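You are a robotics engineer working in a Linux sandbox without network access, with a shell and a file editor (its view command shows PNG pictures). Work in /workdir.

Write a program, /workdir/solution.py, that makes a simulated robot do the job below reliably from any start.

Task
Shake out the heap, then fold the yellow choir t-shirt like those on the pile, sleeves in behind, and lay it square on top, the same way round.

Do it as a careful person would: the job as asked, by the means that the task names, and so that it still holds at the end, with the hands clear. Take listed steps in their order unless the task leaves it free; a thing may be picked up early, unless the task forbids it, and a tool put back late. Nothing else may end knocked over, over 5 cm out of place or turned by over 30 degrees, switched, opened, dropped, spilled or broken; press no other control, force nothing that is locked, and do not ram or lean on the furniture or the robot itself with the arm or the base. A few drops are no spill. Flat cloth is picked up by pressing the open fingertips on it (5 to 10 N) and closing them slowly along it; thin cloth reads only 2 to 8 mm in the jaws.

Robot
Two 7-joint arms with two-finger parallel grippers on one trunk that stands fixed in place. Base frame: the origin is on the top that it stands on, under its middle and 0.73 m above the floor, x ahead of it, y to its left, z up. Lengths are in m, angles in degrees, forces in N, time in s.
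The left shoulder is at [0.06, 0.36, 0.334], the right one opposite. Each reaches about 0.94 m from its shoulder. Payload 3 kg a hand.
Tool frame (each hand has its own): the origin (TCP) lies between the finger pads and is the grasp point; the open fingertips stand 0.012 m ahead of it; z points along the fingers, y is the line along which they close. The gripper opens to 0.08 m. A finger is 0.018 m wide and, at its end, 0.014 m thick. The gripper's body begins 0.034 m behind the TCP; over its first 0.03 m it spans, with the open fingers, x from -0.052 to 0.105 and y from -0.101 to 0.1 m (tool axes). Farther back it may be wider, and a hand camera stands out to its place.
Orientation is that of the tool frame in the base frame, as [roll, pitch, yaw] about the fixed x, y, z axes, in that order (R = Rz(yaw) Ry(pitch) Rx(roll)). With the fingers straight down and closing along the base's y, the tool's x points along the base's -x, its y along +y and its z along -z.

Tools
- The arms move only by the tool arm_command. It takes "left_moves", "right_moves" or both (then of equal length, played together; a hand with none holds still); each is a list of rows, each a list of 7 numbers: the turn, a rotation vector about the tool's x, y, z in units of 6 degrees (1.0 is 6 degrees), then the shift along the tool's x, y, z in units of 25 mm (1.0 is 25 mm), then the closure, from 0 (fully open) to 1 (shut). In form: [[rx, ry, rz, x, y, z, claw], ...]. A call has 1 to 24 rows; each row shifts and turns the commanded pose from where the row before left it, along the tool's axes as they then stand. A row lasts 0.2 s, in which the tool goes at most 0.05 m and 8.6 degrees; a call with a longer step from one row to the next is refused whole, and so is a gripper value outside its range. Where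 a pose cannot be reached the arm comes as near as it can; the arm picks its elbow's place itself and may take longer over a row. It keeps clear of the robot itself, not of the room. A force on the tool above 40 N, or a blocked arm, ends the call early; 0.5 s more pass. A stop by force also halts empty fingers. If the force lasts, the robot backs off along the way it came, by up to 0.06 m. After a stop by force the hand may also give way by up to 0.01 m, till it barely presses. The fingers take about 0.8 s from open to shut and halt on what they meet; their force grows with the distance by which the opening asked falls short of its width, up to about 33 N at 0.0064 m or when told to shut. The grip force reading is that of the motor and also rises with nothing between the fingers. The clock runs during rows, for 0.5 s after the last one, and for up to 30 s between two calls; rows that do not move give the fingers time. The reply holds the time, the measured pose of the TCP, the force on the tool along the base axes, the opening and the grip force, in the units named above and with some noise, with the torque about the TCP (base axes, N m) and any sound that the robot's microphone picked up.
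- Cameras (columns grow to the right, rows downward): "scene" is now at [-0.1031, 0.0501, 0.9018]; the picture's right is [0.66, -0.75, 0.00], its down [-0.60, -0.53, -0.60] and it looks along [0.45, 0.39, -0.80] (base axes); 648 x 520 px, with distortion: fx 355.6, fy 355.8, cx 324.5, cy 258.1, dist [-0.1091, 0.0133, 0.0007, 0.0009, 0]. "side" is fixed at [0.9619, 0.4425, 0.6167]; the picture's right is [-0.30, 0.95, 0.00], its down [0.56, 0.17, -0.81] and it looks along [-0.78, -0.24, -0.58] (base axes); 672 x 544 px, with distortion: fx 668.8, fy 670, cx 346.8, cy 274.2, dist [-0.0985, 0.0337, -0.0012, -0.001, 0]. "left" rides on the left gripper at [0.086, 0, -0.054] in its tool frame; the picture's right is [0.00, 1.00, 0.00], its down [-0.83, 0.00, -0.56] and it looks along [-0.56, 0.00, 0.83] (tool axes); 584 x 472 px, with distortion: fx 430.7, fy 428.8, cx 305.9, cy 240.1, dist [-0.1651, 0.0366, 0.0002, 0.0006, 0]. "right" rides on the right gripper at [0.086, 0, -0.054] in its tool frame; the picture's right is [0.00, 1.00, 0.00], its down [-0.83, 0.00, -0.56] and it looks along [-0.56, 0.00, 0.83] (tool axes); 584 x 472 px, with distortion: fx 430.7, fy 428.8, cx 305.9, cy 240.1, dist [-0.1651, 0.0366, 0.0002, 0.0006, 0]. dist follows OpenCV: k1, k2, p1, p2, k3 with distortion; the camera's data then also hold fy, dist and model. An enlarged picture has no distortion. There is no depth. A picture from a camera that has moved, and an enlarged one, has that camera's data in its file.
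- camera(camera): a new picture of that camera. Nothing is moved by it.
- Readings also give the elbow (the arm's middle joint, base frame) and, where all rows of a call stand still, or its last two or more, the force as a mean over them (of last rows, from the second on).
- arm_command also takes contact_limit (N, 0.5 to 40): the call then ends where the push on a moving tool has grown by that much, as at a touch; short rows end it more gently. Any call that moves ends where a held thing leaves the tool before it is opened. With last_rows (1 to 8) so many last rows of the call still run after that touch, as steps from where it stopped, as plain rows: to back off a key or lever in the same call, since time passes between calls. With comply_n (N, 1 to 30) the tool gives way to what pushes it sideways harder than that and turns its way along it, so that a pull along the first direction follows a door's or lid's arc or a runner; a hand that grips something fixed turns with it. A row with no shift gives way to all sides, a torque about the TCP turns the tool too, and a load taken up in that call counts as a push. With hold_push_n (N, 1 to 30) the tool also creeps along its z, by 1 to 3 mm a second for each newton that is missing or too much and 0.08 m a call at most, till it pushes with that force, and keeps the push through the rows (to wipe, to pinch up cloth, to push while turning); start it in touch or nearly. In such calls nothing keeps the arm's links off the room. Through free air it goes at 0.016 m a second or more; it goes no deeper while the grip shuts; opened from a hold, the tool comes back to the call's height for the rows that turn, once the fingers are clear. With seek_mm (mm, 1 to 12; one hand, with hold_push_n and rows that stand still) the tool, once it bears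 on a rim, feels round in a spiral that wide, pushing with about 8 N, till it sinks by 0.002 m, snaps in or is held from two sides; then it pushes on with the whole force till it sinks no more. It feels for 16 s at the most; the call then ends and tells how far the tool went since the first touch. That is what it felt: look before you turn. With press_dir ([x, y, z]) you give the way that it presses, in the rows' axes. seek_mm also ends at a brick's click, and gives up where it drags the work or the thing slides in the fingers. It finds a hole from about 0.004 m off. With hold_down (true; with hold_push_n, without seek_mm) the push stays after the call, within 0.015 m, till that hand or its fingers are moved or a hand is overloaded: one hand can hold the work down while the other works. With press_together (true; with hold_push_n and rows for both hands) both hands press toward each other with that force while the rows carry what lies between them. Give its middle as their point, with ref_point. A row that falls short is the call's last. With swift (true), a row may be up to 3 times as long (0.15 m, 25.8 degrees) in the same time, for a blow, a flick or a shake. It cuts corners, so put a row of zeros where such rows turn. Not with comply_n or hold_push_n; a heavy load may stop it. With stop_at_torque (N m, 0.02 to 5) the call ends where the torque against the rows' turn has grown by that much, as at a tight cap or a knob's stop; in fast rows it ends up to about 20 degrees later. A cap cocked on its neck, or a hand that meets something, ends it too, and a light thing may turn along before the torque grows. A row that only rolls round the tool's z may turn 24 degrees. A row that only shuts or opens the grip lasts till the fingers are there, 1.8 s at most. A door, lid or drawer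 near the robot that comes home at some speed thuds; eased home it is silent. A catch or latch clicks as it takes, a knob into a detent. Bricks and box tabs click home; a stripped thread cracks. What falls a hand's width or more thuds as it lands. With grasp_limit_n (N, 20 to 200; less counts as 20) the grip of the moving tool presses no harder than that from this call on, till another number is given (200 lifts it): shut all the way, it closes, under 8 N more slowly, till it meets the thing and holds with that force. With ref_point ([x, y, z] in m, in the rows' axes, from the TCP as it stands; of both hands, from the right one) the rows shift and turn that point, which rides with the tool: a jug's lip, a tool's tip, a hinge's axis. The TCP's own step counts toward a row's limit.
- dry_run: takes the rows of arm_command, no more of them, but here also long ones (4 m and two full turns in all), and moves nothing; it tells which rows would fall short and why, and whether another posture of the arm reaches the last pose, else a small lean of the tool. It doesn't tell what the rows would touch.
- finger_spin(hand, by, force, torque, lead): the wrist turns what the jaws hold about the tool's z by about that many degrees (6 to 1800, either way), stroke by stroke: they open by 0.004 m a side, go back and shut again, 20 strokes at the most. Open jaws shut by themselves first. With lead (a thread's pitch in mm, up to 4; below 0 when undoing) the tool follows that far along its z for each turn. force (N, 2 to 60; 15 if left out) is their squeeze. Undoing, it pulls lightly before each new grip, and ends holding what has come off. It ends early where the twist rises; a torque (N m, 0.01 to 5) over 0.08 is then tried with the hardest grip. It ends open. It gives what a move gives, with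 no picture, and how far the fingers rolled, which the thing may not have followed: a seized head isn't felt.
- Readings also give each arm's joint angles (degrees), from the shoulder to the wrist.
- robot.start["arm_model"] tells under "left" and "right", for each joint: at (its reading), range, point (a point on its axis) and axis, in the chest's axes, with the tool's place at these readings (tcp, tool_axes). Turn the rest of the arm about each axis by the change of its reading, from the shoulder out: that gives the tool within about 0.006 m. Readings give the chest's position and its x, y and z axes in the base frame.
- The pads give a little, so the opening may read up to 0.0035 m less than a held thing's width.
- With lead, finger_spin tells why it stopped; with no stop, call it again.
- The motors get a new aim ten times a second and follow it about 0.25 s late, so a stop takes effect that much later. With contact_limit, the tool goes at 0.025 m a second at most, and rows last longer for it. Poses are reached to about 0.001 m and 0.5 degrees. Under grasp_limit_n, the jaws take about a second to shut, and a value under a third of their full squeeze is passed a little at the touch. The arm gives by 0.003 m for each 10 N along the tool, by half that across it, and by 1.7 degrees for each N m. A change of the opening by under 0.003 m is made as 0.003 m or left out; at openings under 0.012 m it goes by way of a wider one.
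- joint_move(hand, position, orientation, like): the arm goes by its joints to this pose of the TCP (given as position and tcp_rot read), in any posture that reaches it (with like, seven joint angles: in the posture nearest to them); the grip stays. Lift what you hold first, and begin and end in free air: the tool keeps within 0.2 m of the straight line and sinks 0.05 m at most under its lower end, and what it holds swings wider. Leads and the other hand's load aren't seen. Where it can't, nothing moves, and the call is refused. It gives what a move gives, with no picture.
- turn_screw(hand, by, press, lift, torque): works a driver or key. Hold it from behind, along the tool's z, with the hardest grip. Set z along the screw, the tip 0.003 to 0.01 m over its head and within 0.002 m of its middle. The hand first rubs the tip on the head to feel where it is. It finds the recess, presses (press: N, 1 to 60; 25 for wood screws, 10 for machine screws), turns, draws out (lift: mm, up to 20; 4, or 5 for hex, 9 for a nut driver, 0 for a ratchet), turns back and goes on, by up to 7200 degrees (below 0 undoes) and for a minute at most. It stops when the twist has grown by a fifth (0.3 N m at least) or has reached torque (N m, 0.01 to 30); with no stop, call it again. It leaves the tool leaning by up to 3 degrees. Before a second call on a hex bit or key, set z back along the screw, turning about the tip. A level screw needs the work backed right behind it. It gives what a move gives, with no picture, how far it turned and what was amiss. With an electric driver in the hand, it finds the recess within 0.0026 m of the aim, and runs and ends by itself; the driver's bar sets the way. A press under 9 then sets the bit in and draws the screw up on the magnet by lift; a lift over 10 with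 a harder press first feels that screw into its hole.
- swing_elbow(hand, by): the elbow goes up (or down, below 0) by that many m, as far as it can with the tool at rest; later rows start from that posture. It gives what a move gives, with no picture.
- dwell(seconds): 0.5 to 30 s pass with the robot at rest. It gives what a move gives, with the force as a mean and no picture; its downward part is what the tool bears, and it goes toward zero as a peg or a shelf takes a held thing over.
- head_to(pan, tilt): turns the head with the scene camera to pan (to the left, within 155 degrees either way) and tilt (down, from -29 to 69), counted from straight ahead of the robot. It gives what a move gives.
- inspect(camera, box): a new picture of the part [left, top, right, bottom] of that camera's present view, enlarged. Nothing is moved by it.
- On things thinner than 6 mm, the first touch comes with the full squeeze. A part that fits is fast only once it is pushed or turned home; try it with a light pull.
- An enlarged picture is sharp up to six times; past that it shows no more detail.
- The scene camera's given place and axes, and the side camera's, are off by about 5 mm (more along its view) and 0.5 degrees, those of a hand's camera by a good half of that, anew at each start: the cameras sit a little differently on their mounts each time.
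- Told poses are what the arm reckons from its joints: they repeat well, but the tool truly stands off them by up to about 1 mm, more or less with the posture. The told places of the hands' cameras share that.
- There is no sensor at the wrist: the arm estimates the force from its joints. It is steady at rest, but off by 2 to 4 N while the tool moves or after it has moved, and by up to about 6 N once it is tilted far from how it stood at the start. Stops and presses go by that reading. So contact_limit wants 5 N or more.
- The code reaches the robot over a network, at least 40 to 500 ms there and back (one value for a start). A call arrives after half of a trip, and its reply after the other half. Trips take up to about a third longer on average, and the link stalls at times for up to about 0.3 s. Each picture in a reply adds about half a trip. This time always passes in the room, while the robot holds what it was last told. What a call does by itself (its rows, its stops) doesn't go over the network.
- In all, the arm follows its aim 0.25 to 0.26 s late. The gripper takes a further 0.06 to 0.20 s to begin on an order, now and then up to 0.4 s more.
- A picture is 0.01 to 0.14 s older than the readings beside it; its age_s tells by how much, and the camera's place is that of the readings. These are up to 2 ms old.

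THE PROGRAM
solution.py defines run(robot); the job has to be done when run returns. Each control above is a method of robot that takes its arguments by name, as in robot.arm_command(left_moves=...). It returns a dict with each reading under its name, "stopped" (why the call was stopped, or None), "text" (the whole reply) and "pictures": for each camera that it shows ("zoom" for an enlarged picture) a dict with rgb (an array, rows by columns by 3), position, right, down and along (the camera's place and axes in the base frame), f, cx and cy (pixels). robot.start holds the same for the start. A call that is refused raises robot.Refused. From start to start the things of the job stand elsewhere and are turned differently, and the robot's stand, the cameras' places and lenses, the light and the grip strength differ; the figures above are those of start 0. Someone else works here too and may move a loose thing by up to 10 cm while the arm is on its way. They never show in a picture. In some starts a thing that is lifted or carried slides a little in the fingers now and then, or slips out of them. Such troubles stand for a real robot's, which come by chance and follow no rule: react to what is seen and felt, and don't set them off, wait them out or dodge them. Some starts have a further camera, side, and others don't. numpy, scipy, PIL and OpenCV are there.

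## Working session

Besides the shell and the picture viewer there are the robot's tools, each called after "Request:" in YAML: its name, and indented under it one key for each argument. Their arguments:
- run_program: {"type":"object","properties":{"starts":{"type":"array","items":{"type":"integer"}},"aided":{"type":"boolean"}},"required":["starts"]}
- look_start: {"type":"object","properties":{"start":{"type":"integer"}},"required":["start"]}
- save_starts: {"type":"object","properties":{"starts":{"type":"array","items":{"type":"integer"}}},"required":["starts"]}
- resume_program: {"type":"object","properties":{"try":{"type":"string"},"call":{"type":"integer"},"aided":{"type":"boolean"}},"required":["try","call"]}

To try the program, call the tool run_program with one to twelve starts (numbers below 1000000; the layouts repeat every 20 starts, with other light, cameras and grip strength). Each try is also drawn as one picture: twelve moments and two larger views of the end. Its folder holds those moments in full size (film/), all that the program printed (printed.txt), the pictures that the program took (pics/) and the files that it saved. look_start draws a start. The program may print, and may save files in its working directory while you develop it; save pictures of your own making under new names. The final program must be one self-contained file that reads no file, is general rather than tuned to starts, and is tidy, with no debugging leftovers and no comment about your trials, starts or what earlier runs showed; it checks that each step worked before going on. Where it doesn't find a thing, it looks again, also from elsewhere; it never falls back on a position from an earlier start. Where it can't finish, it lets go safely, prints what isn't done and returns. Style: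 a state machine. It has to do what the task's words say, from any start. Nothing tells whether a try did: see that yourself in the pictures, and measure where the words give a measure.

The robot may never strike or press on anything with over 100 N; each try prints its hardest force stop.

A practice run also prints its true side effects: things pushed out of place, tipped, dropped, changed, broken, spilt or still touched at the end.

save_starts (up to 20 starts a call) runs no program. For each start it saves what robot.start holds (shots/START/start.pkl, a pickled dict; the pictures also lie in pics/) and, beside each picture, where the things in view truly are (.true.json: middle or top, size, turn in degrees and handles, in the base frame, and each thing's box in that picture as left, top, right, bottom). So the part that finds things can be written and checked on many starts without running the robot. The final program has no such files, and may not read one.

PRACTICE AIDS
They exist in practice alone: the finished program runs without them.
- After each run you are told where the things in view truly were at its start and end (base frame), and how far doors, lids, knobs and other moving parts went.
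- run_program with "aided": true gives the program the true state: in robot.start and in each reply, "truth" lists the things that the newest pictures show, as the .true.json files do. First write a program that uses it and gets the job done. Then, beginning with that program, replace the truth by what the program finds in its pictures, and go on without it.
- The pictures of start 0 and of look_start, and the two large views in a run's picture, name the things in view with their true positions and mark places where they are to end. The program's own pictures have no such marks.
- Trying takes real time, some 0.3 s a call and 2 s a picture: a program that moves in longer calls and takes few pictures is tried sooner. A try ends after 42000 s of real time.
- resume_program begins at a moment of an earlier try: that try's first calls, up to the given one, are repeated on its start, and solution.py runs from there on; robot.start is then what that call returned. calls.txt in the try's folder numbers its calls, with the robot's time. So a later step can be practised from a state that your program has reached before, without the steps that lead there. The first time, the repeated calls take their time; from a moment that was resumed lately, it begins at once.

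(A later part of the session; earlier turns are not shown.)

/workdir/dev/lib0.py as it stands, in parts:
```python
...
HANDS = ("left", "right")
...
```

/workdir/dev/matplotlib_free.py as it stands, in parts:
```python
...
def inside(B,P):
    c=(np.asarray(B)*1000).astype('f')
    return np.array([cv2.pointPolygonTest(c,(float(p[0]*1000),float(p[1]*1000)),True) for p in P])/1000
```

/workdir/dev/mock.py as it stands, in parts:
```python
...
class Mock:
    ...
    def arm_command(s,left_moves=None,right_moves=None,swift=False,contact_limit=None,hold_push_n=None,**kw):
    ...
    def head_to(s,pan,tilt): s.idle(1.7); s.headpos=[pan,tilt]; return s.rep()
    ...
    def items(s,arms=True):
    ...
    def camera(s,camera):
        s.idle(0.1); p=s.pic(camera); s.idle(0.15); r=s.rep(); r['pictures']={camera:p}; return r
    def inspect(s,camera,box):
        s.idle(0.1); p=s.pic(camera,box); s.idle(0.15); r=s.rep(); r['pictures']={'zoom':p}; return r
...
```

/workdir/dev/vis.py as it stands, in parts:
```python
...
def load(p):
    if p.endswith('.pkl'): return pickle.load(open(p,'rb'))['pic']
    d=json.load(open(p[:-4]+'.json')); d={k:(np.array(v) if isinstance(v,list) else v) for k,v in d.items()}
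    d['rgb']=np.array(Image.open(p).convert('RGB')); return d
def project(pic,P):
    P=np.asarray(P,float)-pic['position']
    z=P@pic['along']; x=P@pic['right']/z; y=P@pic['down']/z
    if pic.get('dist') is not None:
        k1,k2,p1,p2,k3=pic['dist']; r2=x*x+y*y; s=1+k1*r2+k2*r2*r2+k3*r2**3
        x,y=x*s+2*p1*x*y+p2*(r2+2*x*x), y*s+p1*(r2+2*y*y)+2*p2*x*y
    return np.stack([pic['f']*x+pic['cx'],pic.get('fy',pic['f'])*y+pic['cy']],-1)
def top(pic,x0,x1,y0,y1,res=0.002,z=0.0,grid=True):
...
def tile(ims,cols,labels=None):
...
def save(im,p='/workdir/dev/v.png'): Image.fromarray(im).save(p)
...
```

```bash
cd /workdir; cat dev/e6.py; for s in 0 1 2 3 6 8; do echo == $s; cut -c1-250 runs/008_start$s/log.txt | head -40; done | head -150
```

```text
Z = np.array([0, 0, 1.0])
def v3(p, z): return np.array([p[0], p[1], z], float)
def unit(v): return np.asarray(v, float) / np.linalg.norm(v)
def lean(d, ang): return Rot.from_rotvec(np.cross(Z, unit(v3(d, 0))) * np.radians(ang))
def run(robot):
    b = Bot(robot); rng = np.random.default_rng(int(robot.start["left_position"][0] * 1e4))
    def sync(): b.cmd = {h: (b.mpos(h), b.mrot(h)) for h in HANDS}
    b.go(left=([0.40, 0.2, 0.35], down(-90), 1.0), right=([0.40, -0.25, 0.35], down(90), 1.0))
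    out = []; t0 = time.time()
    for k in range(30):
        if time.time() - t0 > 480: break
        if k < 18:
            c = np.array([rng.uniform(0.3, 0.42), rng.uniform(-0.22, -0.05), rng.uniform(0.06, 0.12)]); phi = rng.uniform(15, 130)
            tl, tr = rng.choice([0, 10, 20, 20], 2); il = 0
        else:
            c = np.array([rng.uniform(0.2, 0.48), rng.uniform(0.16, 0.24), 0]); c[2] = np.interp(c[0], [0.2, 0.48], [0.3, 0.11]); phi = rng.uniform(70, 108)
            tl, tr = rng.choice([0, 10, 20]), rng.choice([10, 20, 30]); il = np.interp(c[0], [0.2, 0.36], [42, 0])
        e = np.array([np.cos(np.radians(phi)), np.sin(np.radians(phi)), 0])
        RL = lean([1, 0], il) * lean(e, tl) * down(phi - 180); RR = lean(e, -tr) * down(phi)
        near = np.linalg.norm((c - e * 0.1)[:2] - [0.06, -0.36])
        if near < 0.27: continue
        a = 0.1 if k >= 18 else 0.13
        b.go(step=0.12, turn=22, kw=dict(swift=True), left=(c + e * a, RL), right=(c - e * (0.3 - a), RR)); sync()
        rep = b.go(step=0.02, left=(c + e * 0.04, RL), right=(c - e * 0.04, RR), hold=1); sync()
        d = float(np.linalg.norm(b.mpos("left") - b.mpos("right")))
        txt = [l for l in rep["text"].split("\n") if "reach" in l or "short" in l]
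        log("PROBE", k, c, round(phi), tl, tr, round(il), "d=%.3f" % d, rep["stopped"], txt, rep["time_s"])
        out.append(dict(k=k, c=c, phi=phi, tl=tl, tr=tr, il=il, d=d, txt=txt, read={k: v for k, v in rep.items() if k not in ("pictures", "truth")}))
        pickle.dump(out, open("probes.pkl", "wb"))
        b.go(step=0.12, turn=22, kw=dict(swift=True), left=(b.pos("left") + e * 0.05 + Z * 0.03 + Z * 0.1 * (k == 17), None), right=(b.pos("right") - e * 0.08 + Z * 0.03 + Z * 0.1 * (k == 17), None)); sync()
== 0
PROBE 3 [0.336, -0.158, 0.081] 111 20 20 0 d=0.078 None [] 7.6
   short left [0.344, -0.136, 0.089] [0.334, -0.105, 0.09] 0.226 ['left hand out of reach, approached as far as the arm can: row 5 (row 5: the arm would meet the other arm; short by 0.006 m and 0.0 degrees)', 'right hand out of reach, approached as f
   short right [0.369, -0.212, 0.089] [0.386, -0.266, 0.088] 0.309 ['left hand out of reach, approached as far as the arm can: row 5 (row 5: the arm would meet the other arm; short by 0.006 m and 0.0 degrees)', 'right hand out of reach, approached as
PROBE 5 [0.357, -0.174, 0.089] 108 0 10 0 d=0.169 None ['left hand out of reach, approached as far as the arm can: row 5 (row 5: the arm would meet the other arm; short by 0.006 m and 0.0 degrees)', 'right hand out of reach, approached as far as the 
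PROBE 6 [0.362, -0.079, 0.086] 74 20 0 0 d=0.084 None [] 21.1
PROBE 7 [0.348, -0.079, 0.098] 98 20 20 0 d=0.080 None [] 27.1
   short left [0.332, -0.079, 0.066] [0.327, -0.064, 0.066] 0.312 ['stopped in row 8 (left hand): the arm was blocked (arm near the other arm); the commanded pose is now the measured one']
   short right [0.358, -0.155, 0.066] [0.365, -0.176, 0.067] 0.22 ['stopped in row 8 (left hand): the arm was blocked (arm near the other arm); the commanded pose is now the measured one']
STOPPED stopped in row 8 (left hand): the arm was blocked (arm near the other arm); the commanded pose is now the measured one
PROBE 8 [0.345, -0.117, 0.066] 109 0 0 0 d=0.118 stopped in row 8 (left hand): the arm was blocked (arm near the other arm); the commanded pose is now the measured one [] 32.1
   short left [0.392, -0.029, 0.067] [0.384, -0.01, 0.066] 0.352 ['left hand out of reach, approached as far as the arm can: row 6 (row 6: the arm would meet the other arm; short by 0.007 m and 0.0 degrees)']
   short right [0.42, -0.104, 0.067] [0.427, -0.121, 0.067] 0.333 ['left hand out of reach, approached as far as the arm can: row 6 (row 6: the arm would meet the other arm; short by 0.007 m and 0.0 degrees)']
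PROBE 9 [0.406, -0.066, 0.067] 111 0 20 0 d=0.118 None ['left hand out of reach, approached as far as the arm can: row 6 (row 6: the arm would meet the other arm; short by 0.007 m and 0.0 degrees)'] 36.9
PROBE 10 [0.346, -0.097, 0.077] 36 10 10 0 d=0.084 None [] 42.9
   short right [0.247, -0.167, 0.106] [0.255, -0.159, 0.104] 0.562 ['right hand out of reach, approached as far as the arm can: row 1 (row 1: joint 4 at its end (1 is at the shoulder); short by 0.01 m and 0.0 degrees)']
   short left [0.433, -0.064, 0.082] [0.438, -0.053, 0.081] 0.284 ['stopped in row 8 (left hand): the arm was blocked (arm near the other arm); the commanded pose is now the measured one']
   short right [0.398, -0.136, 0.082] [0.39, -0.15, 0.081] 0.124 ['stopped in row 8 (left hand): the arm was blocked (arm near the other arm); the commanded pose is now the measured one']
STOPPED stopped in row 8 (left hand): the arm was blocked (arm near the other arm); the commanded pose is now the measured one
PROBE 11 [0.415, -0.1, 0.082] 64 0 0 0 d=0.108 stopped in row 8 (left hand): the arm was blocked (arm near the other arm); the commanded pose is now the measured one [] 50.9
   short left [0.438, -0.129, 0.094] [0.447, -0.115, 0.094] 0.138 ['stopped in row 8 (left hand): the arm was blocked (arm near the other arm); the commanded pose is now the measured one']
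   short right [0.393, -0.195, 0.094] [0.38, -0.215, 0.093] 0.283 ['stopped in row 8 (left hand): the arm was blocked (arm near the other arm); the commanded pose is now the measured one']
STOPPED stopped in row 8 (left hand): the arm was blocked (arm near the other arm); the commanded pose is now the measured one
PROBE 12 [0.415, -0.162, 0.094] 56 10 0 0 d=0.120 stopped in row 8 (left hand): the arm was blocked (arm near the other arm); the commanded pose is now the measured one [] 56.4
PROBE 15 [0.398, -0.173, 0.063] 107 20 20 0 d=0.079 None [] 61.6
PROBE 16 [0.327, -0.082, 0.098] 95 20 20 0 d=0.080 None [] 66.6
   short left [0.33, -0.04, 0.103] [0.334, -0.019, 0.103] 0.161 ['left hand out of reach, approached as far as the arm can: row 6 (row 6: the arm would meet the other arm; short by 0.008 m and 0.0 degrees)', 'right hand out of reach, approached as fa
   short right [0.316, -0.118, 0.103] [0.31, -0.145, 0.104] 0.426 ['left hand out of reach, approached as far as the arm can: row 6 (row 6: the arm would meet the other arm; short by 0.008 m and 0.0 degrees)', 'right hand out of reach, approached as 
PROBE 17 [0.323, -0.079, 0.103] 80 0 0 0 d=0.129 None ['left hand out of reach, approached as far as the arm can: row 6 (row 6: the arm would meet the other arm; short by 0.008 m and 0.0 degrees)', 'right hand out of reach, approached as far as the a
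   short right [0.295, -0.224, 0.234] [0.297, -0.219, 0.226] 1.02 ['the right forearm leant on something, up to 24 N', 'stopped in row 2 (right hand): the arm was blocked (forearm on something outside); the commanded pose is now the measured one']
STOPPED stopped in row 2 (right hand): the arm was blocked (forearm on something outside); the commanded pose is now the measured one
PROBE 18 [0.333, 0.223, 0.21] 104 0 30 7 d=0.081 None [] 77.0
PROBE 19 [0.383, 0.179, 0.176] 80 20 20 0 d=0.079 None [] 82.0
   short left [0.293, 0.277, 0.244] [0.309, 0.275, 0.238] 4.395 ['the right upper arm leant on something, up to 113 N', 'stopped in row 2 (right hand): the arm was blocked (upper arm on something outside); the commanded pose is now the measured one']
   short right [0.264, -0.021, 0.244] [0.285, -0.01, 0.239] 1.988 ['the right upper arm leant on something, up to 113 N', 'stopped in row 2 (right hand): the arm was blocked (upper arm on something outside); the commanded pose is now the measured one
STOPPED stopped in row 2 (right hand): the arm was blocked (upper arm on something outside); the commanded pose is now the measured one
PROBE 20 [0.283, 0.178, 0.244] 85 0 30 20 d=0.081 None [] 88.0
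   short left [0.279, 0.283, 0.25] [0.282, 0.281, 0.255] 5.419 ['the right upper arm leant on something, up to 66 N', 'stopped in row 1 (right hand): the arm was blocked (upper arm on something outside); the commanded pose is now the measured one']
   short right [0.262, -0.017, 0.25] [0.263, 0.003, 0.255] 5.207 ['the right upper arm leant on something, up to 66 N', 'stopped in row 1 (right hand): the arm was blocked (upper arm on something outside); the commanded pose is now the measured one']
STOPPED stopped in row 1 (right hand): the arm was blocked (upper arm on something outside); the commanded pose is now the measured one
PROBE 21 [0.273, 0.183, 0.25] 87 20 10 23 d=0.080 None [] 92.7
== 1
   short left [0.416, -0.033, 0.084] [0.422, -0.028, 0.084] 1.3 []
PROBE 0 [0.392, -0.066, 0.084] 54 10 0 0 d=0.093 None [] 12.0
   short left [0.451, 0.013, 0.114] [0.445, 0.007, 0.114] 1.204 []
   short right [0.324, -0.29, 0.106] [0.325, -0.257, 0.108] 5.474 ['right hand out of reach, approached as far as the arm can: row 2 (row 2: joint 4 at its end (1 is at the shoulder); short by 0.034 m and 5.0 degrees)']
PROBE 1 [0.415, -0.146, 0.106] 58 20 20 0 d=0.080 None [] 17.4
PROBE 2 [0.38, -0.088, 0.093] 73 20 10 0 d=0.080 None [] 22.7
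PROBE 3 [0.337, -0.202, 0.069] 93 20 0 0 d=0.087 None ['left hand out of reach, approached as far as the arm can: row 7 (row 7: the arm would meet the other arm; short by 0.007 m and 0.0 degrees)'] 28.1
   short left [0.433, -0.183, 0.09] [0.439, -0.174, 0.09] 0.617 ['left hand out of reach, approached as far as the arm can: row 7 (row 7: the arm would meet the other arm; short by 0.007 m and 0.0 degrees)']
PROBE 6 [0.417, -0.22, 0.09] 66 10 0 0 d=0.094 None ['left hand out of reach, approached as far as the arm can: row 7 (row 7: the arm would meet the other arm; short by 0.007 m and 0.0 degrees)'] 34.0
   short left [0.375, -0.126, 0.06] [0.355, -0.086, 0.06] 0.011 ['stopped in row 5 (left hand): the arm was blocked (arm near the other arm); the commanded pose is now the measured one']
   short right [0.411, -0.197, 0.06] [0.44, -0.254, 0.06] 0.167 ['stopped in row 5 (left hand): the arm was blocked (arm near the other arm); the commanded pose is now the measured one']
STOPPED stopped in row 5 (left hand): the arm was blocked (arm near the other arm); the commanded pose is now the measured one
PROBE 7 [0.393, -0.161, 0.06] 117 10 0 0 d=0.188 stopped in row 5 (left hand): the arm was blocked (arm near the other arm); the commanded pose is now the measured one [] 40.7
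   short right [0.338, -0.174, 0.099] [0.348, -0.187, 0.099] 0.133 ['left hand out of reach, approached as far as the arm can: row 7 (row 7: the arm would meet the other arm; short by 0.007 m and 0.0 degrees)', 'right hand out of reach, approached as
PROBE 8 [0.313, -0.143, 0.099] 130 10 20 0 d=0.103 None ['left hand out of reach, approached as far as the arm can: row 7 (row 7: the arm would meet the other arm; short by 0.007 m and 0.0 degrees)', 'right hand out of reach, approached as far as the
   short left [0.495, -0.109, 0.083] [0.372, -0.088, 0.105] 43.217 ['right hand out of reach, approached as far as the arm can: row 2 (row 2: joint 3, 4 at its end (1 is at the shoulder); short by 0.003 m and 1.0 degrees)']
   short right [0.277, -0.315, 0.083] [0.341, -0.28, 0.106] 44.518 ['right hand out of reach, approached as far as the arm can: row 2 (row 2: joint 3, 4 at its end (1 is at the shoulder); short by 0.003 m and 1.0 degrees)']
   short left [0.429, -0.171, 0.083] [0.42, -0.158, 0.086] 7.346 ['right hand out of reach, approached as far as the arm can: row 5 (row 5: the arm would meet the other arm; short by 0.005 m and 4.0 degrees)']
   short right [0.371, -0.226, 0.083] [0.363, -0.239, 0.089] 11.26 ['right hand out of reach, approached as far as the arm can: row 5 (row 5: the arm would meet the other arm; short by 0.005 m and 4.0 degrees)']
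PROBE 10 [0.4, -0.198, 0.083] 43 0 10 0 d=0.100 None ['right hand out of reach, approached as far as the arm can: row 5 (row 5: the arm would meet the other arm; short by 0.005 m and 4.0 degrees)'] 51.0
   short right [0.305, -0.294, 0.119] [0.344, -0.258, 0.099] 0.1 ['right hand out of reach, approached as far as the arm can: row 1 (row 1: joint 3, 4 at its end (1 is at the shoulder); short by 0.057 m and 0.0 degrees)']
PROBE 11 [0.351, -0.07, 0.112] 85 20 20 0 d=0.080 None [] 56.1
PROBE 12 [0.42, -0.202, 0.097] 117 20 20 0 d=0.078 None [] 61.2
   short left [0.392, -0.136, 0.094] [0.359, -0.089, 0.094] 0.319 ['left hand out of reach, approached as far as the arm can: row 3 (row 3: the arm would meet the other arm; short by 0.007 m and 0.0 degrees)']
   short right [0.438, -0.202, 0.094] [0.48, -0.263, 0.094] 0.29 ['left hand out of reach, approached as far as the arm can: row 3 (row 3: the arm would meet the other arm; short by 0.007 m and 0.0 degrees)']
PROBE 13 [0.415, -0.169, 0.094] 125 0 0 0 d=0.212 None ['left hand out of reach, approached as far as the arm can: row 3 (row 3: the arm would meet the other arm; short by 0.007 m and 0.0 degrees)'] 65.9
   short left [0.428, -0.081, 0.063] [0.431, -0.073, 0.062] 0.326 ['left hand out of reach, approached as far as the arm can: row 7 (row 7: the arm would meet the other arm; short by 0.01 m and 0.0 degrees)']
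PROBE 14 [0.418, -0.12, 0.063] 75 10 10 0 d=0.088 None ['left hand out of reach, approached as far as the arm can: row 7 (row 7: the arm would meet the other arm; short by 0.01 m and 0.0 degrees)'] 70.8
PROBE 18 [0.204, 0.207, 0.297] 100 20 10 41 d=0.081 None [] 79.2
PROBE 19 [0.319, 0.194, 0.219] 99 0 10 11 d=0.093 None [] 85.4
   short right [0.341, 0.068, 0.249] [0.338, 0.077, 0.252] 1.811 []
   short right [0.288, 0.179, 0.247] [0.293, 0.171, 0.247] 2.746 []
PROBE 20 [0.278, 0.218, 0.247] 104 0 10 22 d=0.095 None [] 90.7
   short left [0.254, 0.311, 0.275] [0.256, 0.304, 0.278] 2.417 []
   short right [0.313, 0.094, 0.277] [0.309, 0.104, 0.281] 2.629 []
PROBE 21 [0.321, 0.208, 0.218] 76 10 20 10 d=0.080 None [] 96.0
PROBE 22 [0.431, 0.229, 0.143] 99 20 30 0 d=0.077 None [] 102.3
PROBE 23 [0.35, 0.209, 0.198] 71 20 10 3 d=0.080 None [] 108.2
   short left [0.473, 0.258, 0.123] [0.475, 0.266, 0.121] 1.573 []
PROBE 24 [0.462, 0.22, 0.123] 74 0 10 0 d=0.093 None [] 114.4
== 2
   short left [0.445, -0.139, 0.084] [0.453, -0.13, 0.083] 0.1 ['stopped in row 8 (left hand): the arm was blocked (arm near the other arm); the commanded pose is now the measured one']
   short right [0.391, -0.198, 0.084] [0.378, -0.211, 0.083] 0.141 ['stopped in row 8 (left hand): the arm was blocked (arm near the other arm); the commanded pose is now the measured one']
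STOPPED stopped in row 8 (left hand): the arm was blocked (arm near the other arm); the commanded pose is now the measured one
PROBE 0 [0.418, -0.169, 0.084] 48 20 0 0 d=0.111 stopped in row 8 (left hand): the arm was blocked (arm near the other arm); the commanded pose is now the measured one [] 11.0
   short left [0.397, -0.01, 0.072] [0.395, 0.023, 0.073] 0.159 ['left hand out of reach, approached as far as the arm can: row 6 (row 6: the arm would meet the other arm; short by 0.007 m and 0.0 degrees)', 'right hand out of reach, approached as fa
   short right [0.4, -0.09, 0.072] [0.402, -0.14, 0.072] 0.483 ['left hand out of reach, approached as far as the arm can: row 6 (row 6: the arm would meet the other arm; short by 0.007 m and 0.0 degrees)', 'right hand out of reach, approached as far
STOPPED stopped in row 6 (left hand): the arm was blocked (arm near the other arm); the commanded pose is now the measured one
PROBE 2 [0.398, -0.05, 0.072] 92 0 20 0 d=0.163 stopped in row 6 (left hand): the arm was blocked (arm near the other arm); the commanded pose is now the measured one ['left hand out of reach, approached as far as the arm can: row 6 (row 6: the arm w
PROBE 3 [0.39, -0.1, 0.086] 123 20 0 0 d=0.085 None [] 22.2
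   short left [0.326, -0.024, 0.11] [0.323, -0.012, 0.11] 0.383 ['stopped in row 8 (left hand): the arm was blocked (arm near the other arm); the commanded pose is now the measured one']
   short right [0.354, -0.099, 0.11] [0.362, -0.115, 0.11] 0.347 ['stopped in row 8 (left hand): the arm was blocked (arm near the other arm); the commanded pose is now the measured one']
STOPPED stopped in row 8 (left hand): the arm was blocked (arm near the other arm); the commanded pose is now the measured one
PROBE 4 [0.34, -0.061, 0.11] 111 10 20 0 d=0.110 stopped in row 8 (left hand): the arm was blocked (arm near the other arm); the commanded pose is now the measured one [] 26.5
PROBE 5 [0.386, -0.081, 0.068] 94 20 10 0 d=0.081 None [] 32.3
   short left [0.447, -0.029, 0.104] [0.424, -0.017, 0.102] 24.829 ['right hand out of reach, approached as far as the arm can: row 4 (row 4: joint 4 at its end (1 is at the shoulder); short by 0.055 m and 17.0 degrees)', 'the right upper arm leant o
   short right [0.168, -0.14, 0.104] [0.246, -0.161, 0.101] 24.616 ['right hand out of reach, approached as far as the arm can: row 4 (row 4: joint 4 at its end (1 is at the shoulder); short by 0.055 m and 17.0 degrees)', 'the right upper arm leant o
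STOPPED stopped in row 4 (right hand): the arm was blocked (upper arm on something outside); the commanded pose is now the measured one
   short left [0.364, -0.062, 0.104] [0.377, -0.052, 0.105] 5.748 ['the right upper arm leant on something, up to 27 N', 'stopped in row 6 (left hand): the arm was blocked (arm near the other arm); the commanded pose is now the measured one']
   short right [0.289, -0.092, 0.104] [0.28, -0.107, 0.104] 4.905 ['the right upper arm leant on something, up to 27 N', 'stopped in row 6 (left hand): the arm was blocked (arm near the other arm); the commanded pose is now the measured one']
STOPPED stopped in row 6 (left hand): the arm was blocked (arm near the other arm); the commanded pose is now the measured one
PROBE 6 [0.326, -0.077, 0.104] 22 0 0 0 d=0.111 stopped in row 6 (left hand): the arm was blocked (arm near the other arm); the commanded pose is now the measured one [] 38.0
   short left [0.423, -0.033, 0.135] [0.395, -0.044, 0.118] 0.172 ['the right upper arm leant on something, up to 177 N', 'stopped in row 1 (right hand): the force on the tool passed its limit at 51 N (the readings are from after the stop); the comma
   short right [0.206, -0.137, 0.134] [0.253, -0.121, 0.115] 1.155 ['the right upper arm leant on something, up to 177 N', 'stopped in row 1 (right hand): the force on the tool passed its limit at 51 N (the readings are from after the stop); the comm
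STOPPED stopped in row 1 (right hand): the force on the tool passed its limit at 51 N (the readings are from after the stop); the commanded pose is now the measured one
   short left [0.357, -0.13, 0.078] [0.357, -0.111, 0.077] 0.357 ['left hand out of reach, approached as far as the arm can: row 6 (row 6: the arm would meet the other arm; short by 0.007 m and 0.0 degrees)']
   short right [0.357, -0.21, 0.078] [0.358, -0.229, 0.078] 0.218 ['left hand out of reach, approached as far as the arm can: row 6 (row 6: the arm would meet the other arm; short by 0.007 m and 0.0 degrees)']
PROBE 7 [0.357, -0.17, 0.078] 90 20 0 0 d=0.118 None ['left hand out of reach, approached as far as the arm can: row 6 (row 6: the arm would meet the other arm; short by 0.007 m and 0.0 degrees)'] 43.7
   short left [0.355, -0.17, 0.089] [0.35, -0.151, 0.089] 0.195 ['left hand out of reach, approached as far as the arm can: row 6 (row 6: the arm would meet the other arm; short by 0.007 m and 0.0 degrees)']
   short right [0.379, -0.247, 0.089] [0.385, -0.265, 0.089] 0.413 ['left hand out of reach, approached as far as the arm can: row 6 (row 6: the arm would meet the other arm; short by 0.007 m and 0.0 degrees)']
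PROBE 8 [0.367, -0.209, 0.089] 107 0 20 0 d=0.120 None ['left hand out of reach, approached as far as the arm can: row 6 (row 6: the arm would meet the other arm; short by 0.007 m and 0.0 degrees)'] 49.9
PROBE 9 [0.404, -0.078, 0.091] 90 20 20 0 d=0.081 None [] 54.5
PROBE 10 [0.343, -0.098, 0.102] 91 20 20 0 d=0.079 None [] 61.4
PROBE 11 [0.419, -0.132, 0.11] 83 20 0 0 d=0.085 None [] 67.5
   short left [0.282, -0.049, 0.118] [0.274, -0.035, 0.117] 0.275 ['stopped in row 8 (left hand): the arm was blocked (arm near the other arm); the commanded pose is now the measured one']
   short right [0.319, -0.119, 0.118] [0.329, -0.138, 0.118] 0.172 ['stopped in row 8 (left hand): the arm was blocked (arm near the other arm); the commanded pose is now the measured one']
STOPPED stopped in row 8 (left hand): the arm was blocked (arm near the other arm); the commanded pose is now the measured one
PROBE 12 [0.3, -0.084, 0.118] 118 0 0 0 d=0.117 stopped in row 8 (left hand): the arm was blocked (arm near the other arm); the commanded pose is now the measured one [] 73.2
   short left [0.327, -0.108, 0.073] [0.326, -0.087, 0.072] 0.154 ['left hand out of reach, approached as far as the arm can: row 6 (row 6: the arm would meet the other arm; short by 0.008 m and 0.0 degrees)', 'right hand out of reach, approached as 
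   short right [0.331, -0.188, 0.073] [0.333, -0.215, 0.073] 0.301 ['left hand out of reach, approached as far as the arm can: row 6 (row 6: the arm would meet the other arm; short by 0.008 m and 0.0 degrees)', 'right hand out of reach, approached as
PROBE 13 [0.329, -0.148, 0.073] 93 10 10 0 d=0.128 None ['left hand out of reach, approached as far as the arm can: row 6 (row 6: the arm would meet the other arm; short by 0.008 m and 0.0 degrees)', 'right hand out of reach, approached as far as the
== 3
   short left [0.33, -0.134, 0.08] [0.332, -0.108, 0.081] 0.11 ['left hand out of reach, approached as far as the arm can: row 6 (row 6: the arm would meet the other arm; short by 0.013 m and 0.0 degrees)', 'right hand out of reach, approached as far
   short right [0.327, -0.213, 0.08] [0.326, -0.242, 0.081] 0.265 ['left hand out of reach, approached as far as the arm can: row 6 (row 6: the arm would meet the other arm; short by 0.013 m and 0.0 degrees)', 'right hand out of reach, approached as 
PROBE 0 [0.329, -0.174, 0.08] 88 20 0 0 d=0.135 None ['left hand out of reach, approached as far as the arm can: row 6 (row 6: the arm would meet the other arm; short by 0.013 m and 0.0 degrees)', 'right hand out of reach, approached as far as the ar
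   short left [0.287, -0.055, 0.078] [0.27, -0.012, 0.078] 0.148 ['left hand out of reach, approached as far as the arm can: row 4 (row 4: the arm would meet the other arm; short by 0.007 m and 0.0 degrees)']
   short right [0.315, -0.13, 0.078] [0.334, -0.183, 0.077] 0.22 ['left hand out of reach, approached as far as the arm can: row 4 (row 4: the arm would meet the other arm; short by 0.007 m and 0.0 degrees)']
PROBE 1 [0.301, -0.093, 0.078] 111 0 10 0 d=0.182 None ['left hand out of reach, approached as far as the arm can: row 4 (row 4: the arm would meet the other arm; short by 0.007 m and 0.0 degrees)'] 16.0
   short left [0.317, 0.05, 0.086] [0.285, 0.042, 0.097] 13.594 ['right hand out of reach, approached as far as the arm can: row 1 (row 1: joint 4 at its end (1 is at the shoulder); short by 0.018 m and 6.0 degrees)']
   short right [0.283, -0.248, 0.086] [0.34, -0.256, 0.101] 20.547 ['right hand out of reach, approached as far as the arm can: row 1 (row 1: joint 4 at its end (1 is at the shoulder); short by 0.018 m and 6.0 degrees)']
   short left [0.307, -0.04, 0.086] [0.302, -0.029, 0.088] 1.496 ['stopped in row 9 (left hand): the arm was blocked (arm near the other arm); the commanded pose is now the measured one']
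   short right [0.298, -0.119, 0.086] [0.303, -0.137, 0.087] 2.39 ['stopped in row 9 (left hand): the arm was blocked (arm near the other arm); the commanded pose is now the measured one']
STOPPED stopped in row 9 (left hand): the arm was blocked (arm near the other arm); the commanded pose is now the measured one
PROBE 2 [0.302, -0.079, 0.086] 84 0 0 0 d=0.108 stopped in row 9 (left hand): the arm was blocked (arm near the other arm); the commanded pose is now the measured one [] 20.5
   short right [0.294, -0.217, 0.117] [0.295, -0.206, 0.113] 0.141 ["right hand out of reach, approached as far as the arm can: row 1 (row 1: the arm would meet the robot's body; short by 0.012 m and 0.0 degrees)"]
PROBE 3 [0.413, -0.068, 0.101] 20 20 0 0 d=0.084 None [] 27.0
   short left [0.444, 0.003, 0.075] [0.47, -0.017, 0.103] 10.508 ["right hand out of reach, approached as far as the arm can: row 1 (row 1: the arm would meet the robot's body; short by 0.015 m and 3.0 degrees)"]
   short right [0.222, -0.199, 0.075] [0.27, -0.144, 0.109] 17.781 ["right hand out of reach, approached as far as the arm can: row 1 (row 1: the arm would meet the robot's body; short by 0.015 m and 3.0 degrees)"]
   short left [0.377, -0.058, 0.075] [0.408, -0.043, 0.084] 3.582 ["right hand out of reach, approached as far as the arm can: row 4 (row 4: the arm can't take that pose from this posture; short by 0.012 m and 3.0 degrees)"]
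   short right [0.318, -0.111, 0.075] [0.294, -0.127, 0.092] 9.254 ["right hand out of reach, approached as far as the arm can: row 4 (row 4: the arm can't take that pose from this posture; short by 0.012 m and 3.0 degrees)"]
PROBE 4 [0.348, -0.084, 0.075] 42 20 20 0 d=0.142 None ["right hand out of reach, approached as far as the arm can: row 4 (row 4: the arm can't take that pose from this posture; short by 0.012 m and 3.0 degrees)"] 30.8
   short left [0.324, 0.027, 0.098] [0.348, 0.019, 0.101] 17.689 ['right hand out of reach, approached as far as the arm can: row 4 (row 4: joint 5, 6 at its end (1 is at the shoulder); short by 0.018 m and 6.0 degrees)']
   short right [0.496, -0.219, 0.098] [0.426, -0.208, 0.103] 23.653 ['right hand out of reach, approached as far as the arm can: row 4 (row 4: joint 5, 6 at its end (1 is at the shoulder); short by 0.018 m and 6.0 degrees)']
   short left [0.376, -0.047, 0.098] [0.359, -0.007, 0.1] 10.503 ['right hand out of reach, approached as far as the arm can: row 2 (row 2: joint 5, 6 at its end (1 is at the shoulder); short by 0.019 m and 5.0 degrees)']
   short right [0.422, -0.112, 0.098] [0.424, -0.188, 0.101] 19.056 ['right hand out of reach, approached as far as the arm can: row 2 (row 2: joint 5, 6 at its end (1 is at the shoulder); short by 0.019 m and 5.0 degrees)']
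PROBE 5 [0.399, -0.079, 0.098] 125 0 20 0 d=0.192 None ['right hand out of reach, approached as far as the arm can: row 2 (row 2: joint 5, 6 at its end (1 is at the shoulder); short by 0.019 m and 5.0 degrees)'] 35.4
   short right [0.469, -0.254, 0.131] [0.426, -0.193, 0.102] 0.0 ['right hand out of reach, approached as far as the arm can: row 1 (row 1: joint 5, 6 at its end (1 is at the shoulder); short by 0.08 m and 0.0 degrees)']
   short right [0.288, -0.275, 0.072] [0.297, -0.269, 0.073] 3.485 ["right hand out of reach, approached as far as the arm can: row 3 (row 3: the arm would meet the robot's body; short by 0.011 m and 4.0 degrees)"]
```

```bash
cd /workdir; cat > /tmp/a.py <<'E'
import sys; sys.path.insert(0,'/workdir/dev')
from vis import *
import glob
ims=[]
for n in range(20):
    S=pickle.load(open(f'shots/{n}/start.pkl','rb')); T=json.load(open(f'shots/{n}/pics/000_scene.true.json'))['things']
    p=[t for t in T if t['name'].startswith('folded')][0]; c=p['centre']
    out=[]
    for cam in ('scene','left','right'):
        rgb=cv2.GaussianBlur(S['pictures'][cam]['rgb'].astype('f'),(0,0),1.2)
        t=top({**S['pictures'][cam],'rgb':rgb},0.2,0.53,-0.25 if cam!='left' else 0.6,0.0 if cam!='left' else 0.75,res=0.005,grid=False).reshape(-1,3); t=t[t.sum(1)>10]
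        if len(t)>50:
            m=np.median(t,0); out.append('%s %s g/r %.2f(%.2f) b/g %.2f'%(cam[0],m.round().astype(int),m[1]/m[0],np.percentile(t[:,1]/(t[:,0]+.5),10),m[2]/m[1]))
    print(n,*out,sep=' | ')
    if n<6:
        a=np.radians(p['yaw']-90); u,v=np.meshgrid(np.arange(-0.14,0.14,0.001),np.arange(0.16,-0.16,-0.001))
        for cam in ('scene','right'):
            P=np.stack([c[0]+v*np.cos(a)+u*np.sin(a),c[1]+v*np.sin(a)-u*np.cos(a),u*0+0.042],-1); uv=project(S['pictures'][cam],P).astype('f')
            im=cv2.remap(S['pictures'][cam]['rgb'],uv[...,0],uv[...,1],cv2.INTER_CUBIC); cv2.rectangle(im,(140-94,160-114),(140+94,160+114),(255,0,255),1); ims.append(im)
save(tile(ims,6))
E
python3 /tmp/a.py; head -c 900 shots/0/pics/000_scene.true.json; cat runs/005_start0/printed.txt | tail -15 | cut -c1-300
```

```text
0 | s [37 51 36] g/r 1.38(1.29) b/g 0.72 | l [41 57 41] g/r 1.37(1.26) b/g 0.72 | r [65 85 64] g/r 1.32(1.24) b/g 0.75
1 | s [42 58 43] g/r 1.37(1.29) b/g 0.75 | l [47 60 43] g/r 1.27(1.21) b/g 0.72 | r [49 65 48] g/r 1.33(1.23) b/g 0.74
2 | s [52 69 53] g/r 1.32(1.24) b/g 0.77 | l [41 56 41] g/r 1.37(1.29) b/g 0.73 | r [58 77 56] g/r 1.31(1.22) b/g 0.73
3 | s [53 69 53] g/r 1.31(1.23) b/g 0.76 | l [55 71 54] g/r 1.28(1.23) b/g 0.76 | r [60 77 58] g/r 1.29(1.20) b/g 0.75
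4 | s [38 51 36] g/r 1.33(1.24) b/g 0.71 | l [56 74 52] g/r 1.31(1.22) b/g 0.71 | r [69 85 60] g/r 1.24(1.16) b/g 0.71
5 | s [60 80 64] g/r 1.33(1.25) b/g 0.79 | l [66 86 65] g/r 1.30(1.24) b/g 0.76
6 | s [46 65 49] g/r 1.40(1.32) b/g 0.75 | l [49 65 46] g/r 1.32(1.28) b/g 0.72 | r [64 87 66] g/r 1.35(1.27) b/g 0.76
7 | s [41 57 42] g/r 1.40(1.30) b/g 0.73 | l [46 56 36] g/r 1.21(1.17) b/g 0.65 | r [68 91 70] g/r 1.33(1.25) b/g 0.77
8 | s [50 69 52] g/r 1.36(1.29) b/g 0.76 | l [47 64 45] g/r 1.36(1.28) b/g 0.70 | r [70 90 68] g/r 1.29(1.22) b/g 0.76
9 | s [54 72 55] g/r 1.34(1.26) b/g 0.76 | l [53 70 51] g/r 1.32(1.24) b/g 0.73 | r [62 84 67] g/r 1.36(1.27) b/g 0.80
10 | s [49 69 52] g/r 1.42(1.32) b/g 0.75 | l [58 74 51] g/r 1.28(1.22) b/g 0.69 | r [62 84 63] g/r 1.36(1.26) b/g 0.75
11 | s [45 62 47] g/r 1.39(1.30) b/g 0.76 | l [46 60 43] g/r 1.32(1.27) b/g 0.71 | r [55 77 59] g/r 1.39(1.30) b/g 0.76
12 | s [41 59 43] g/r 1.42(1.32) b/g 0.73 | l [47 71 56] g/r 1.49(1.38) b/g 0.79 | r [66 91 69] g/r 1.37(1.28) b/g 0.76
13 | s [47 64 47] g/r 1.36(1.28) b/g 0.74 | l [45 62 42] g/r 1.38(1.29) b/g 0.68 | r [60 76 54] g/r 1.25(1.18) b/g 0.71
14 | s [49 66 50] g/r 1.37(1.28) b/g 0.75 | l [54 71 51] g/r 1.30(1.23) b/g 0.72 | r [77 97 73] g/r 1.25(1.20) b/g 0.75
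15 | s [44 58 39] g/r 1.32(1.23) b/g 0.68 | l [50 65 44] g/r 1.28(1.23) b/g 0.69 | r [64 82 61] g/r 1.28(1.21) b/g 0.74
16 | s [47 66 49] g/r 1.42(1.32) b/g 0.74 | l [49 62 42] g/r 1.26(1.19) b/g 0.68 | r [57 74 53] g/r 1.31(1.22) b/g 0.72
17 | s [48 63 45] g/r 1.30(1.22) b/g 0.71 | l [60 78 57] g/r 1.30(1.23) b/g 0.73 | r [55 69 49] g/r 1.25(1.17) b/g 0.71
18 | s [43 58 44] g/r 1.36(1.27) b/g 0.76 | l [50 70 54] g/r 1.40(1.30) b/g 0.78 | r [59 79 59] g/r 1.32(1.26) b/g 0.75
19 | s [51 69 51] g/r 1.35(1.27) b/g 0.75 | l [57 78 57] g/r 1.37(1.28) b/g 0.73 | r [65 87 66] g/r 1.35(1.25) b/g 0.76
{"time_s": 0.0, "things": [{"name": "yellow choir t-shirt", "centre": [0.422, 0.481, 0.03], "corners": [[0.322, 0.481, 0.016], [0.429, 0.365, 0.01], [0.525, 0.458, 0.002], [0.435, 0.575, 0.011]], "top_z": 0.09, "own_corners": [[0.432, 0.512, 0.002], [0.444, 0.454, 0.002], [0.433, 0.37, 0.001], [0.373, 0.517, 0.001]], "lies_open": 0.2, "neck": [0.415, 0.463, 0.052], "box": [302, 229, 367, 276]}, {"name": "folded choir t-shirt", "centre": [0.306, 0.203, 0.037], "size": [0.189, 0.229, 0.021], "yaw": 95.0, "tilt": 0, "foot_top_z": [0.027, 0.048], "box": [336, 286, 427, 374]}, {"name": "folded choir t-shirt", "centre": [0.303, 0.199, 0.016], "size": [0.189, 0.229, 0.021], "yaw": 93.0, "tilt": 0, "foot_top_z": [0.004, 0.028], "box": [337, 320, 428, 376]}, {"name": "shirt board", "centre": [0.307, 0.202, 0.003], "size": [0.22, 0.27, 0.006], "yaw": 94.0, "tilt": 0, "foot_top_z": [0.0, 0.006], "b
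```

View /workdir/dev/v.png

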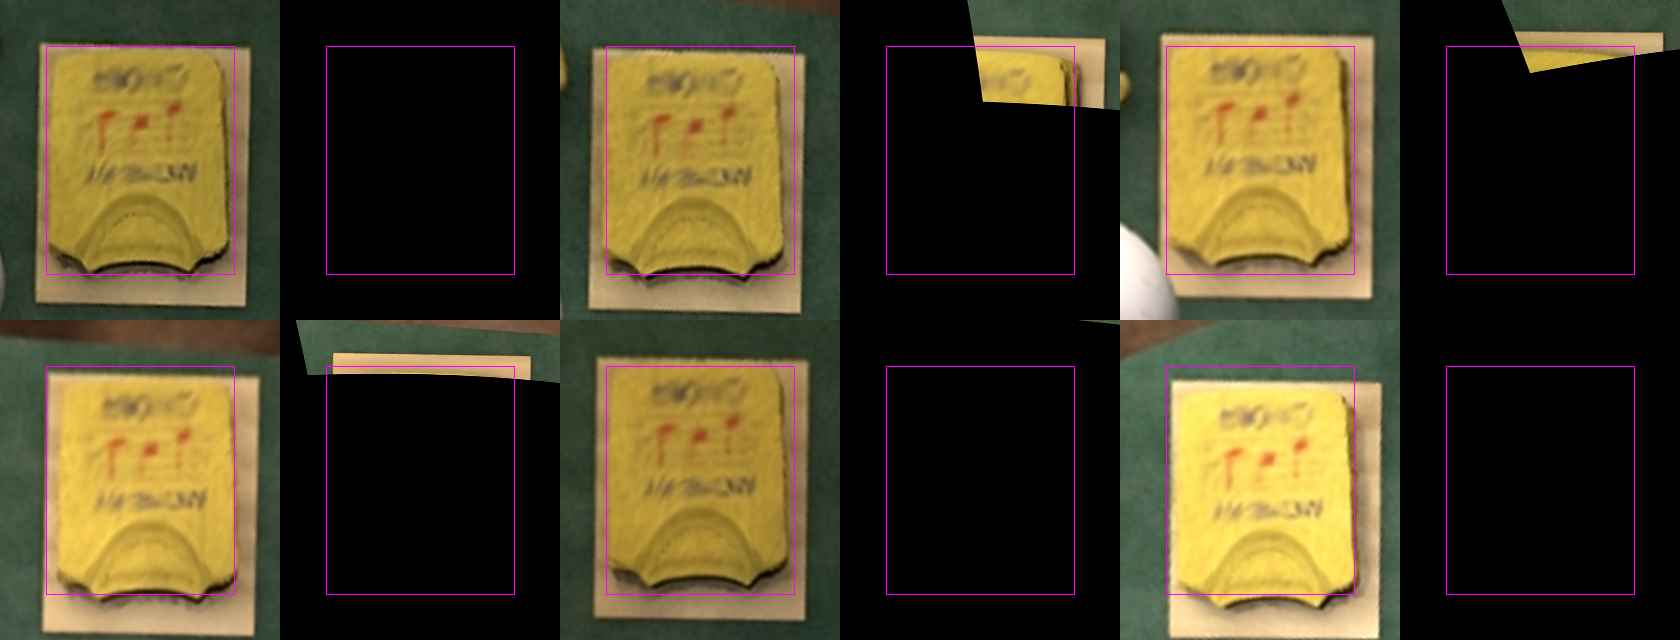

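Create /workdir/dev/sol.py:
```python
"""Shake out a heaped t-shirt, fold it like those on the pile and lay it square on top.

The lowest point of a hanging shirt is one of its corners. The hands pass the shirt from corner to
corner and shake it until they hold a shoulder and a hem corner, and lay it out flat, print up. They
fold the lower half under the upper one, take it up along one side fold, so that this side hangs
behind, and lay it on the pile in an S, which puts the other side behind too.

Places on a shirt are (u, v): u across from its middle line, v along it from the top of the collar.
"""

from typing import NamedTuple

import cv2
import numpy as np
from scipy.spatial.transform import Rotation

LEFT, RIGHT = HANDS = ("left", "right")
SHOULDER_OF = {LEFT: np.array([0.06, 0.36]), RIGHT: np.array([0.06, -0.36])}
YAW_MIDDLE = {LEFT: -90.0, RIGHT: 90.0}
FINGERS_DOWN = Rotation.from_euler("y", 180, degrees=True)
FULL_GAP = 0.08
LAYER = 0.0019  # gap of the jaws for each pinched layer
TOUCH_Z = 0.013  # the open fingertips press on flat cloth
HOVER_Z = 0.11
ARM_STIFFNESS = 3300.0
TIME_LIMIT = 900.0

CELL = 0.002
WORK_HEAD = (0, 56)
WORK_BOX = [225, 195, 540, 447]
WORK_AREA = ((0.06, -0.58), (0.62, 0.20))
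WHOLE_TABLE = ((0.0, -0.60), (0.64, 0.88))

PILE_TOP = 0.048
PILE_HALF = np.array([0.0945, 0.1145])
HEM_V = 0.415
SIDE_U = 0.157
FOLD_U = 0.075
SHOULDER_HOLD = np.array([0.128, 0.053])
HEM_HOLD = np.array([0.146, 0.403])


class Trouble(Exception):
    """A step did not work out."""


# ---------------------------------------------------------------- geometry


def norm(vector):
    return np.linalg.norm(vector, axis=-1)


def unit(vector):
    return np.asarray(vector, float) / max(norm(vector), 1e-9)


def heading(vector):
    return float(np.degrees(np.arctan2(vector[1], vector[0])))


def wrapped(angle, middle=0.0, period=360.0):
    return (angle - middle + period / 2) % period - period / 2 + middle


class Frame:
    """A place and direction on the table; `along` runs from a shirt's collar to its hem."""

    def __init__(self, origin, angle):
        self.origin = np.array(origin[:2], float)
        self.angle = wrapped(float(angle))
        self.along = np.array([np.cos(np.radians(angle)), np.sin(np.radians(angle))])
        self.across = np.array([-self.along[1], self.along[0]])
        self.axes = np.array([self.across, self.along])

    def at(self, places):
        return self.origin + np.asarray(places) @ self.axes

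    def local(self, points):
        return (np.asarray(points)[..., :2] - self.origin) @ self.axes.T


class Outline:
    """A symmetric shape, given by its half: points on its rim with their normals, and within it."""

    def __init__(self, half):
        half = np.array(half)
        self.ring = np.vstack([half, half[-2::-1] * [-1, 1]])
        rim, normals = [], []
        for start, end in zip(self.ring, self.ring[1:]):
            count = max(1, round(norm(end - start) / 0.01))
            rim += [start + (end - start) * (k + 0.5) / count for k in range(count)]
            normals += [unit(end - start)[::-1] * [1, -1]] * count
        self.rim, self.normals = np.array(rim), np.array(normals)
        self.middle = (self.ring.min(0) + self.ring.max(0)) / 2
        grid = self.middle + np.mgrid[-12:13, -12:13].reshape(2, -1).T * 0.025
        self.inside = grid[self.depth(grid) > 0]

    def depth(self, places):
        """How far the places lie within the shape."""
        ring = self.ring.astype(np.float32)
        return np.array([cv2.pointPolygonTest(ring, tuple(map(float, p)), True) for p in places])


COLLAR = [(0, 0.016), (0.03, 0.011), (0.051, 0)]
SLEEVE = [(0.247, 0.11), (0.203, 0.194), (0.160, 0.178)]
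SHIRT = Outline([*COLLAR, (0.135, 0.045), *SLEEVE, (0.155, HEM_V), (0, HEM_V)])
HALVED = Outline([*COLLAR, (0.092, 0.022), (0.155, 0.022), (0.155, 0.057), *SLEEVE,
                  (0.159, 0.22), (0, 0.22)])
FOLDED = Outline([(0, -0.103), (0.03, -0.105), (0.05, -0.112), (0.065, -0.095), (0.089, -0.084),
                  (0.089, 0.1), (0.08, 0.109), (0, 0.109)])


# ---------------------------------------------------------------- seeing


def project(picture, points):
    """Columns and rows at which a picture shows the points; -1 where it cannot."""
    offset = np.float32(points - np.asarray(picture["position"]))
    x, y, depth = (offset @ np.float32(picture[axis]) for axis in ("right", "down", "along"))
    x, y = x / np.maximum(depth, 0.01), y / np.maximum(depth, 0.01)
    r2 = x * x + y * y
    if picture.get("dist") is not None:
        k1, k2, p1, p2, k3 = picture["dist"]
        radial = 1 + r2 * (k1 + r2 * (k2 + r2 * k3))
        x, y = (x * radial + 2 * p1 * x * y + p2 * (r2 + 2 * x * x),
                y * radial + 2 * p2 * x * y + p1 * (r2 + 2 * y * y))
    columns = picture["f"] * x + picture["cx"]
    rows = picture.get("fy", picture["f"]) * y + picture["cy"]
    return [np.float32(np.where((depth > 0.01) & (r2 < 2.2), v, -1)) for v in (columns, rows)]


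def classify(picture, points):
    """Which of the points look like yellow cloth, green table and red print."""
    image = cv2.GaussianBlur(picture["rgb"].astype(np.float32), (0, 0), 0.8)
    r, g, b = cv2.split(cv2.remap(image, *project(picture, points), cv2.INTER_LINEAR))
    warm = (g - b) / (r + g + b + 2)
    yellow = (warm > 0.21) & (r > 0.95 * g) & (g > 0.66 * r) & (r > 20)
    green = (g > 1.08 * r + 1) & (g > 1.08 * b) & (g > 12)
    red = (g < 0.66 * r) & (b < 0.4 * r) & (r > 60)
    return yellow, green, red


def morph(mask, operation, size):
    kernel = cv2.getStructuringElement(cv2.MORPH_ELLIPSE, (size, size))
    return cv2.morphologyEx(mask.astype(np.uint8), operation, kernel) > 0


def pieces(mask, least):
    """The connected parts of a mask with at least that area, largest first."""
    _, labels, stats, _ = cv2.connectedComponentsWithStats(mask.astype(np.uint8))
    areas = stats[1:, cv2.CC_STAT_AREA] * CELL ** 2
    return [labels == k + 1 for k in np.argsort(-areas) if areas[k] >= least]


class View:
    """A picture laid onto a level plane: where it shows cloth, bare table and red print."""

    def __init__(self, picture, area, height=0.003, shift=(0.0, 0.0)):
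        self.corner = np.array(area[0])
        size = np.round((area[1] - self.corner) / CELL).astype(int) + 1
        self.points = self.corner + CELL * np.moveaxis(np.indices(size), 0, -1)
        cloth, self.bare, red = classify(
            picture, np.dstack([self.points - shift, np.full(size, height)]))
        cloth = morph(cloth, cv2.MORPH_OPEN, 3)
        self.cloth = morph(cloth, cv2.MORPH_CLOSE, 9) & ~self.bare
        self.red = red & morph(self.cloth, cv2.MORPH_ERODE, 7)

    def leave_out(self, pile, margin):
        covered = (np.abs(pile.local(self.points)) < PILE_HALF + margin).all(-1)
        self.cloth, self.bare, self.red = (m & ~covered for m in (self.cloth, self.bare, self.red))

    def keep_largest(self):
        """Keeps the largest piece of cloth alone and tells whether there is one."""
        found = pieces(self.cloth, 0.002)
        self.cloth = found[0] if found else np.zeros_like(self.cloth)
        self.red &= self.cloth
        return bool(found)

    @property
    def area(self):
        return self.cloth.sum() * CELL ** 2

    @property
    def sign(self):
        return np.float32(self.cloth) - np.float32(self.bare)

    def read(self, layer, points):
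        index = np.round((np.asarray(points) - self.corner) / CELL).astype(int)
        return layer[tuple(np.moveaxis(index.clip(0, np.array(layer.shape) - 1), -1, 0))]

    def edge(self, point, outward, span=0.03):
        """Where the cloth ends on the line through a point; the point itself if it does not."""
        line = point + np.outer(np.arange(-span, span, CELL / 2), outward)
        on = np.flatnonzero(self.read(self.cloth, line))
        return line[on[-1]] if len(on) and on[-1] < len(line) - 1 else point

    def tip(self, outward, near=None, radius=0.05):
        """The cloth's outermost point in a direction, and the way from there into the cloth."""
        cloth = self.points[self.cloth]
        among = cloth if near is None else cloth[norm(cloth - near) < radius]
        if len(among) < 20:
            raise Trouble("there is no corner to take")
        reach = among @ outward
        tip = among[reach > reach.max() - 0.003].mean(0)
        tip = among[np.argmin(norm(among - tip))]
        return tip, unit(cloth[norm(cloth - tip) < 0.05].mean(0) - tip)

    def match(self, outline, frame, band=0.009):
        """For each point of the rim: 1 where the cloth ends there, about 0 where it does not."""
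        inner, outer = (self.read(self.sign, frame.at(outline.rim + side * band * outline.normals))
                        for side in (-1, 1))
        return (inner - outer) / 2

    def fit(self, outline, middle, angle, turn, slide):
        """The frame in which an outline best covers the cloth and follows its edges."""
        pad = int((slide + 0.42) / CELL)
        sign = np.pad(self.sign, pad)
        cover = np.pad(np.float32(self.cloth), pad).ravel()
        strides = np.array([sign.shape[1], 1])

        def index(offsets):
            return np.round(offsets / CELL).astype(np.int32) @ strides

        def search(field, band, middle, angles, shifts, thin):
            rim, normals = outline.rim[::thin] - outline.middle, outline.normals[::thin]
            starts = index(middle + shifts - self.corner + pad * CELL)[:, None]
            best = []
            for angle in angles:
                axes = Frame((0, 0), angle).axes
                inner, outer = (field.take(starts + index((rim + side * band * normals) @ axes),
                                           mode="clip").sum(1) for side in (-1, 1))
                covered = cover.take(starts + index((outline.inside - outline.middle) @ axes),
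                                     mode="clip").sum(1)
                score = (inner - outer) * 0.005 * thin + covered * 0.005
                best.append((score.max(), angle, middle + shifts[score.argmax()]))
            return best

        def grid(step, count):
            return np.mgrid[-count:count + 1, -count:count + 1].reshape(2, -1).T * step

        coarse, medium, fine = (cv2.GaussianBlur(sign, (0, 0), s).ravel() for s in (3, 2, 1.2))
        rough = search(coarse, 0.014, np.asarray(middle), angle + np.arange(-turn, turn + 1, 5),
                       grid(0.012, round(slide / 0.012)), 2)
        polished = []
        for _, angle, middle in sorted(rough, key=lambda entry: -entry[0])[:8]:
            for field, band, turns, step in ((medium, 0.008, 1.5, 0.004), (fine, 0.005, 0.5, 0.002)):
                score, angle, middle = max(
                    search(field, band, middle, angle + turns * np.arange(-2, 3), grid(step, 2), 1),
                    key=lambda entry: entry[0])
            polished.append((score, angle, middle))
        _, angle, middle = max(polished, key=lambda entry: entry[0])
        return Frame(Frame(middle, angle).at(-outline.middle), angle)

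    def offset_to(self, close_up, span=0.026):
        """The shift that lays this view onto a close-up, and the share in which they then agree."""
        steps = round(span / CELL)
        size = np.array(close_up.cloth.shape) + 2 * steps
        around = close_up.corner + CELL * (np.moveaxis(np.indices(size), 0, -1) - steps)
        wide, near = self.read(self.sign, around), close_up.sign
        agree = cv2.matchTemplate(wide, near, cv2.TM_CCORR)
        known = cv2.matchTemplate(np.abs(wide), np.abs(near), cv2.TM_CCORR)
        if known[steps, steps] < 0.2 * near.size:
            return np.zeros(2), 1.0
        share = 0.5 + 0.5 * agree / np.maximum(known, 1)
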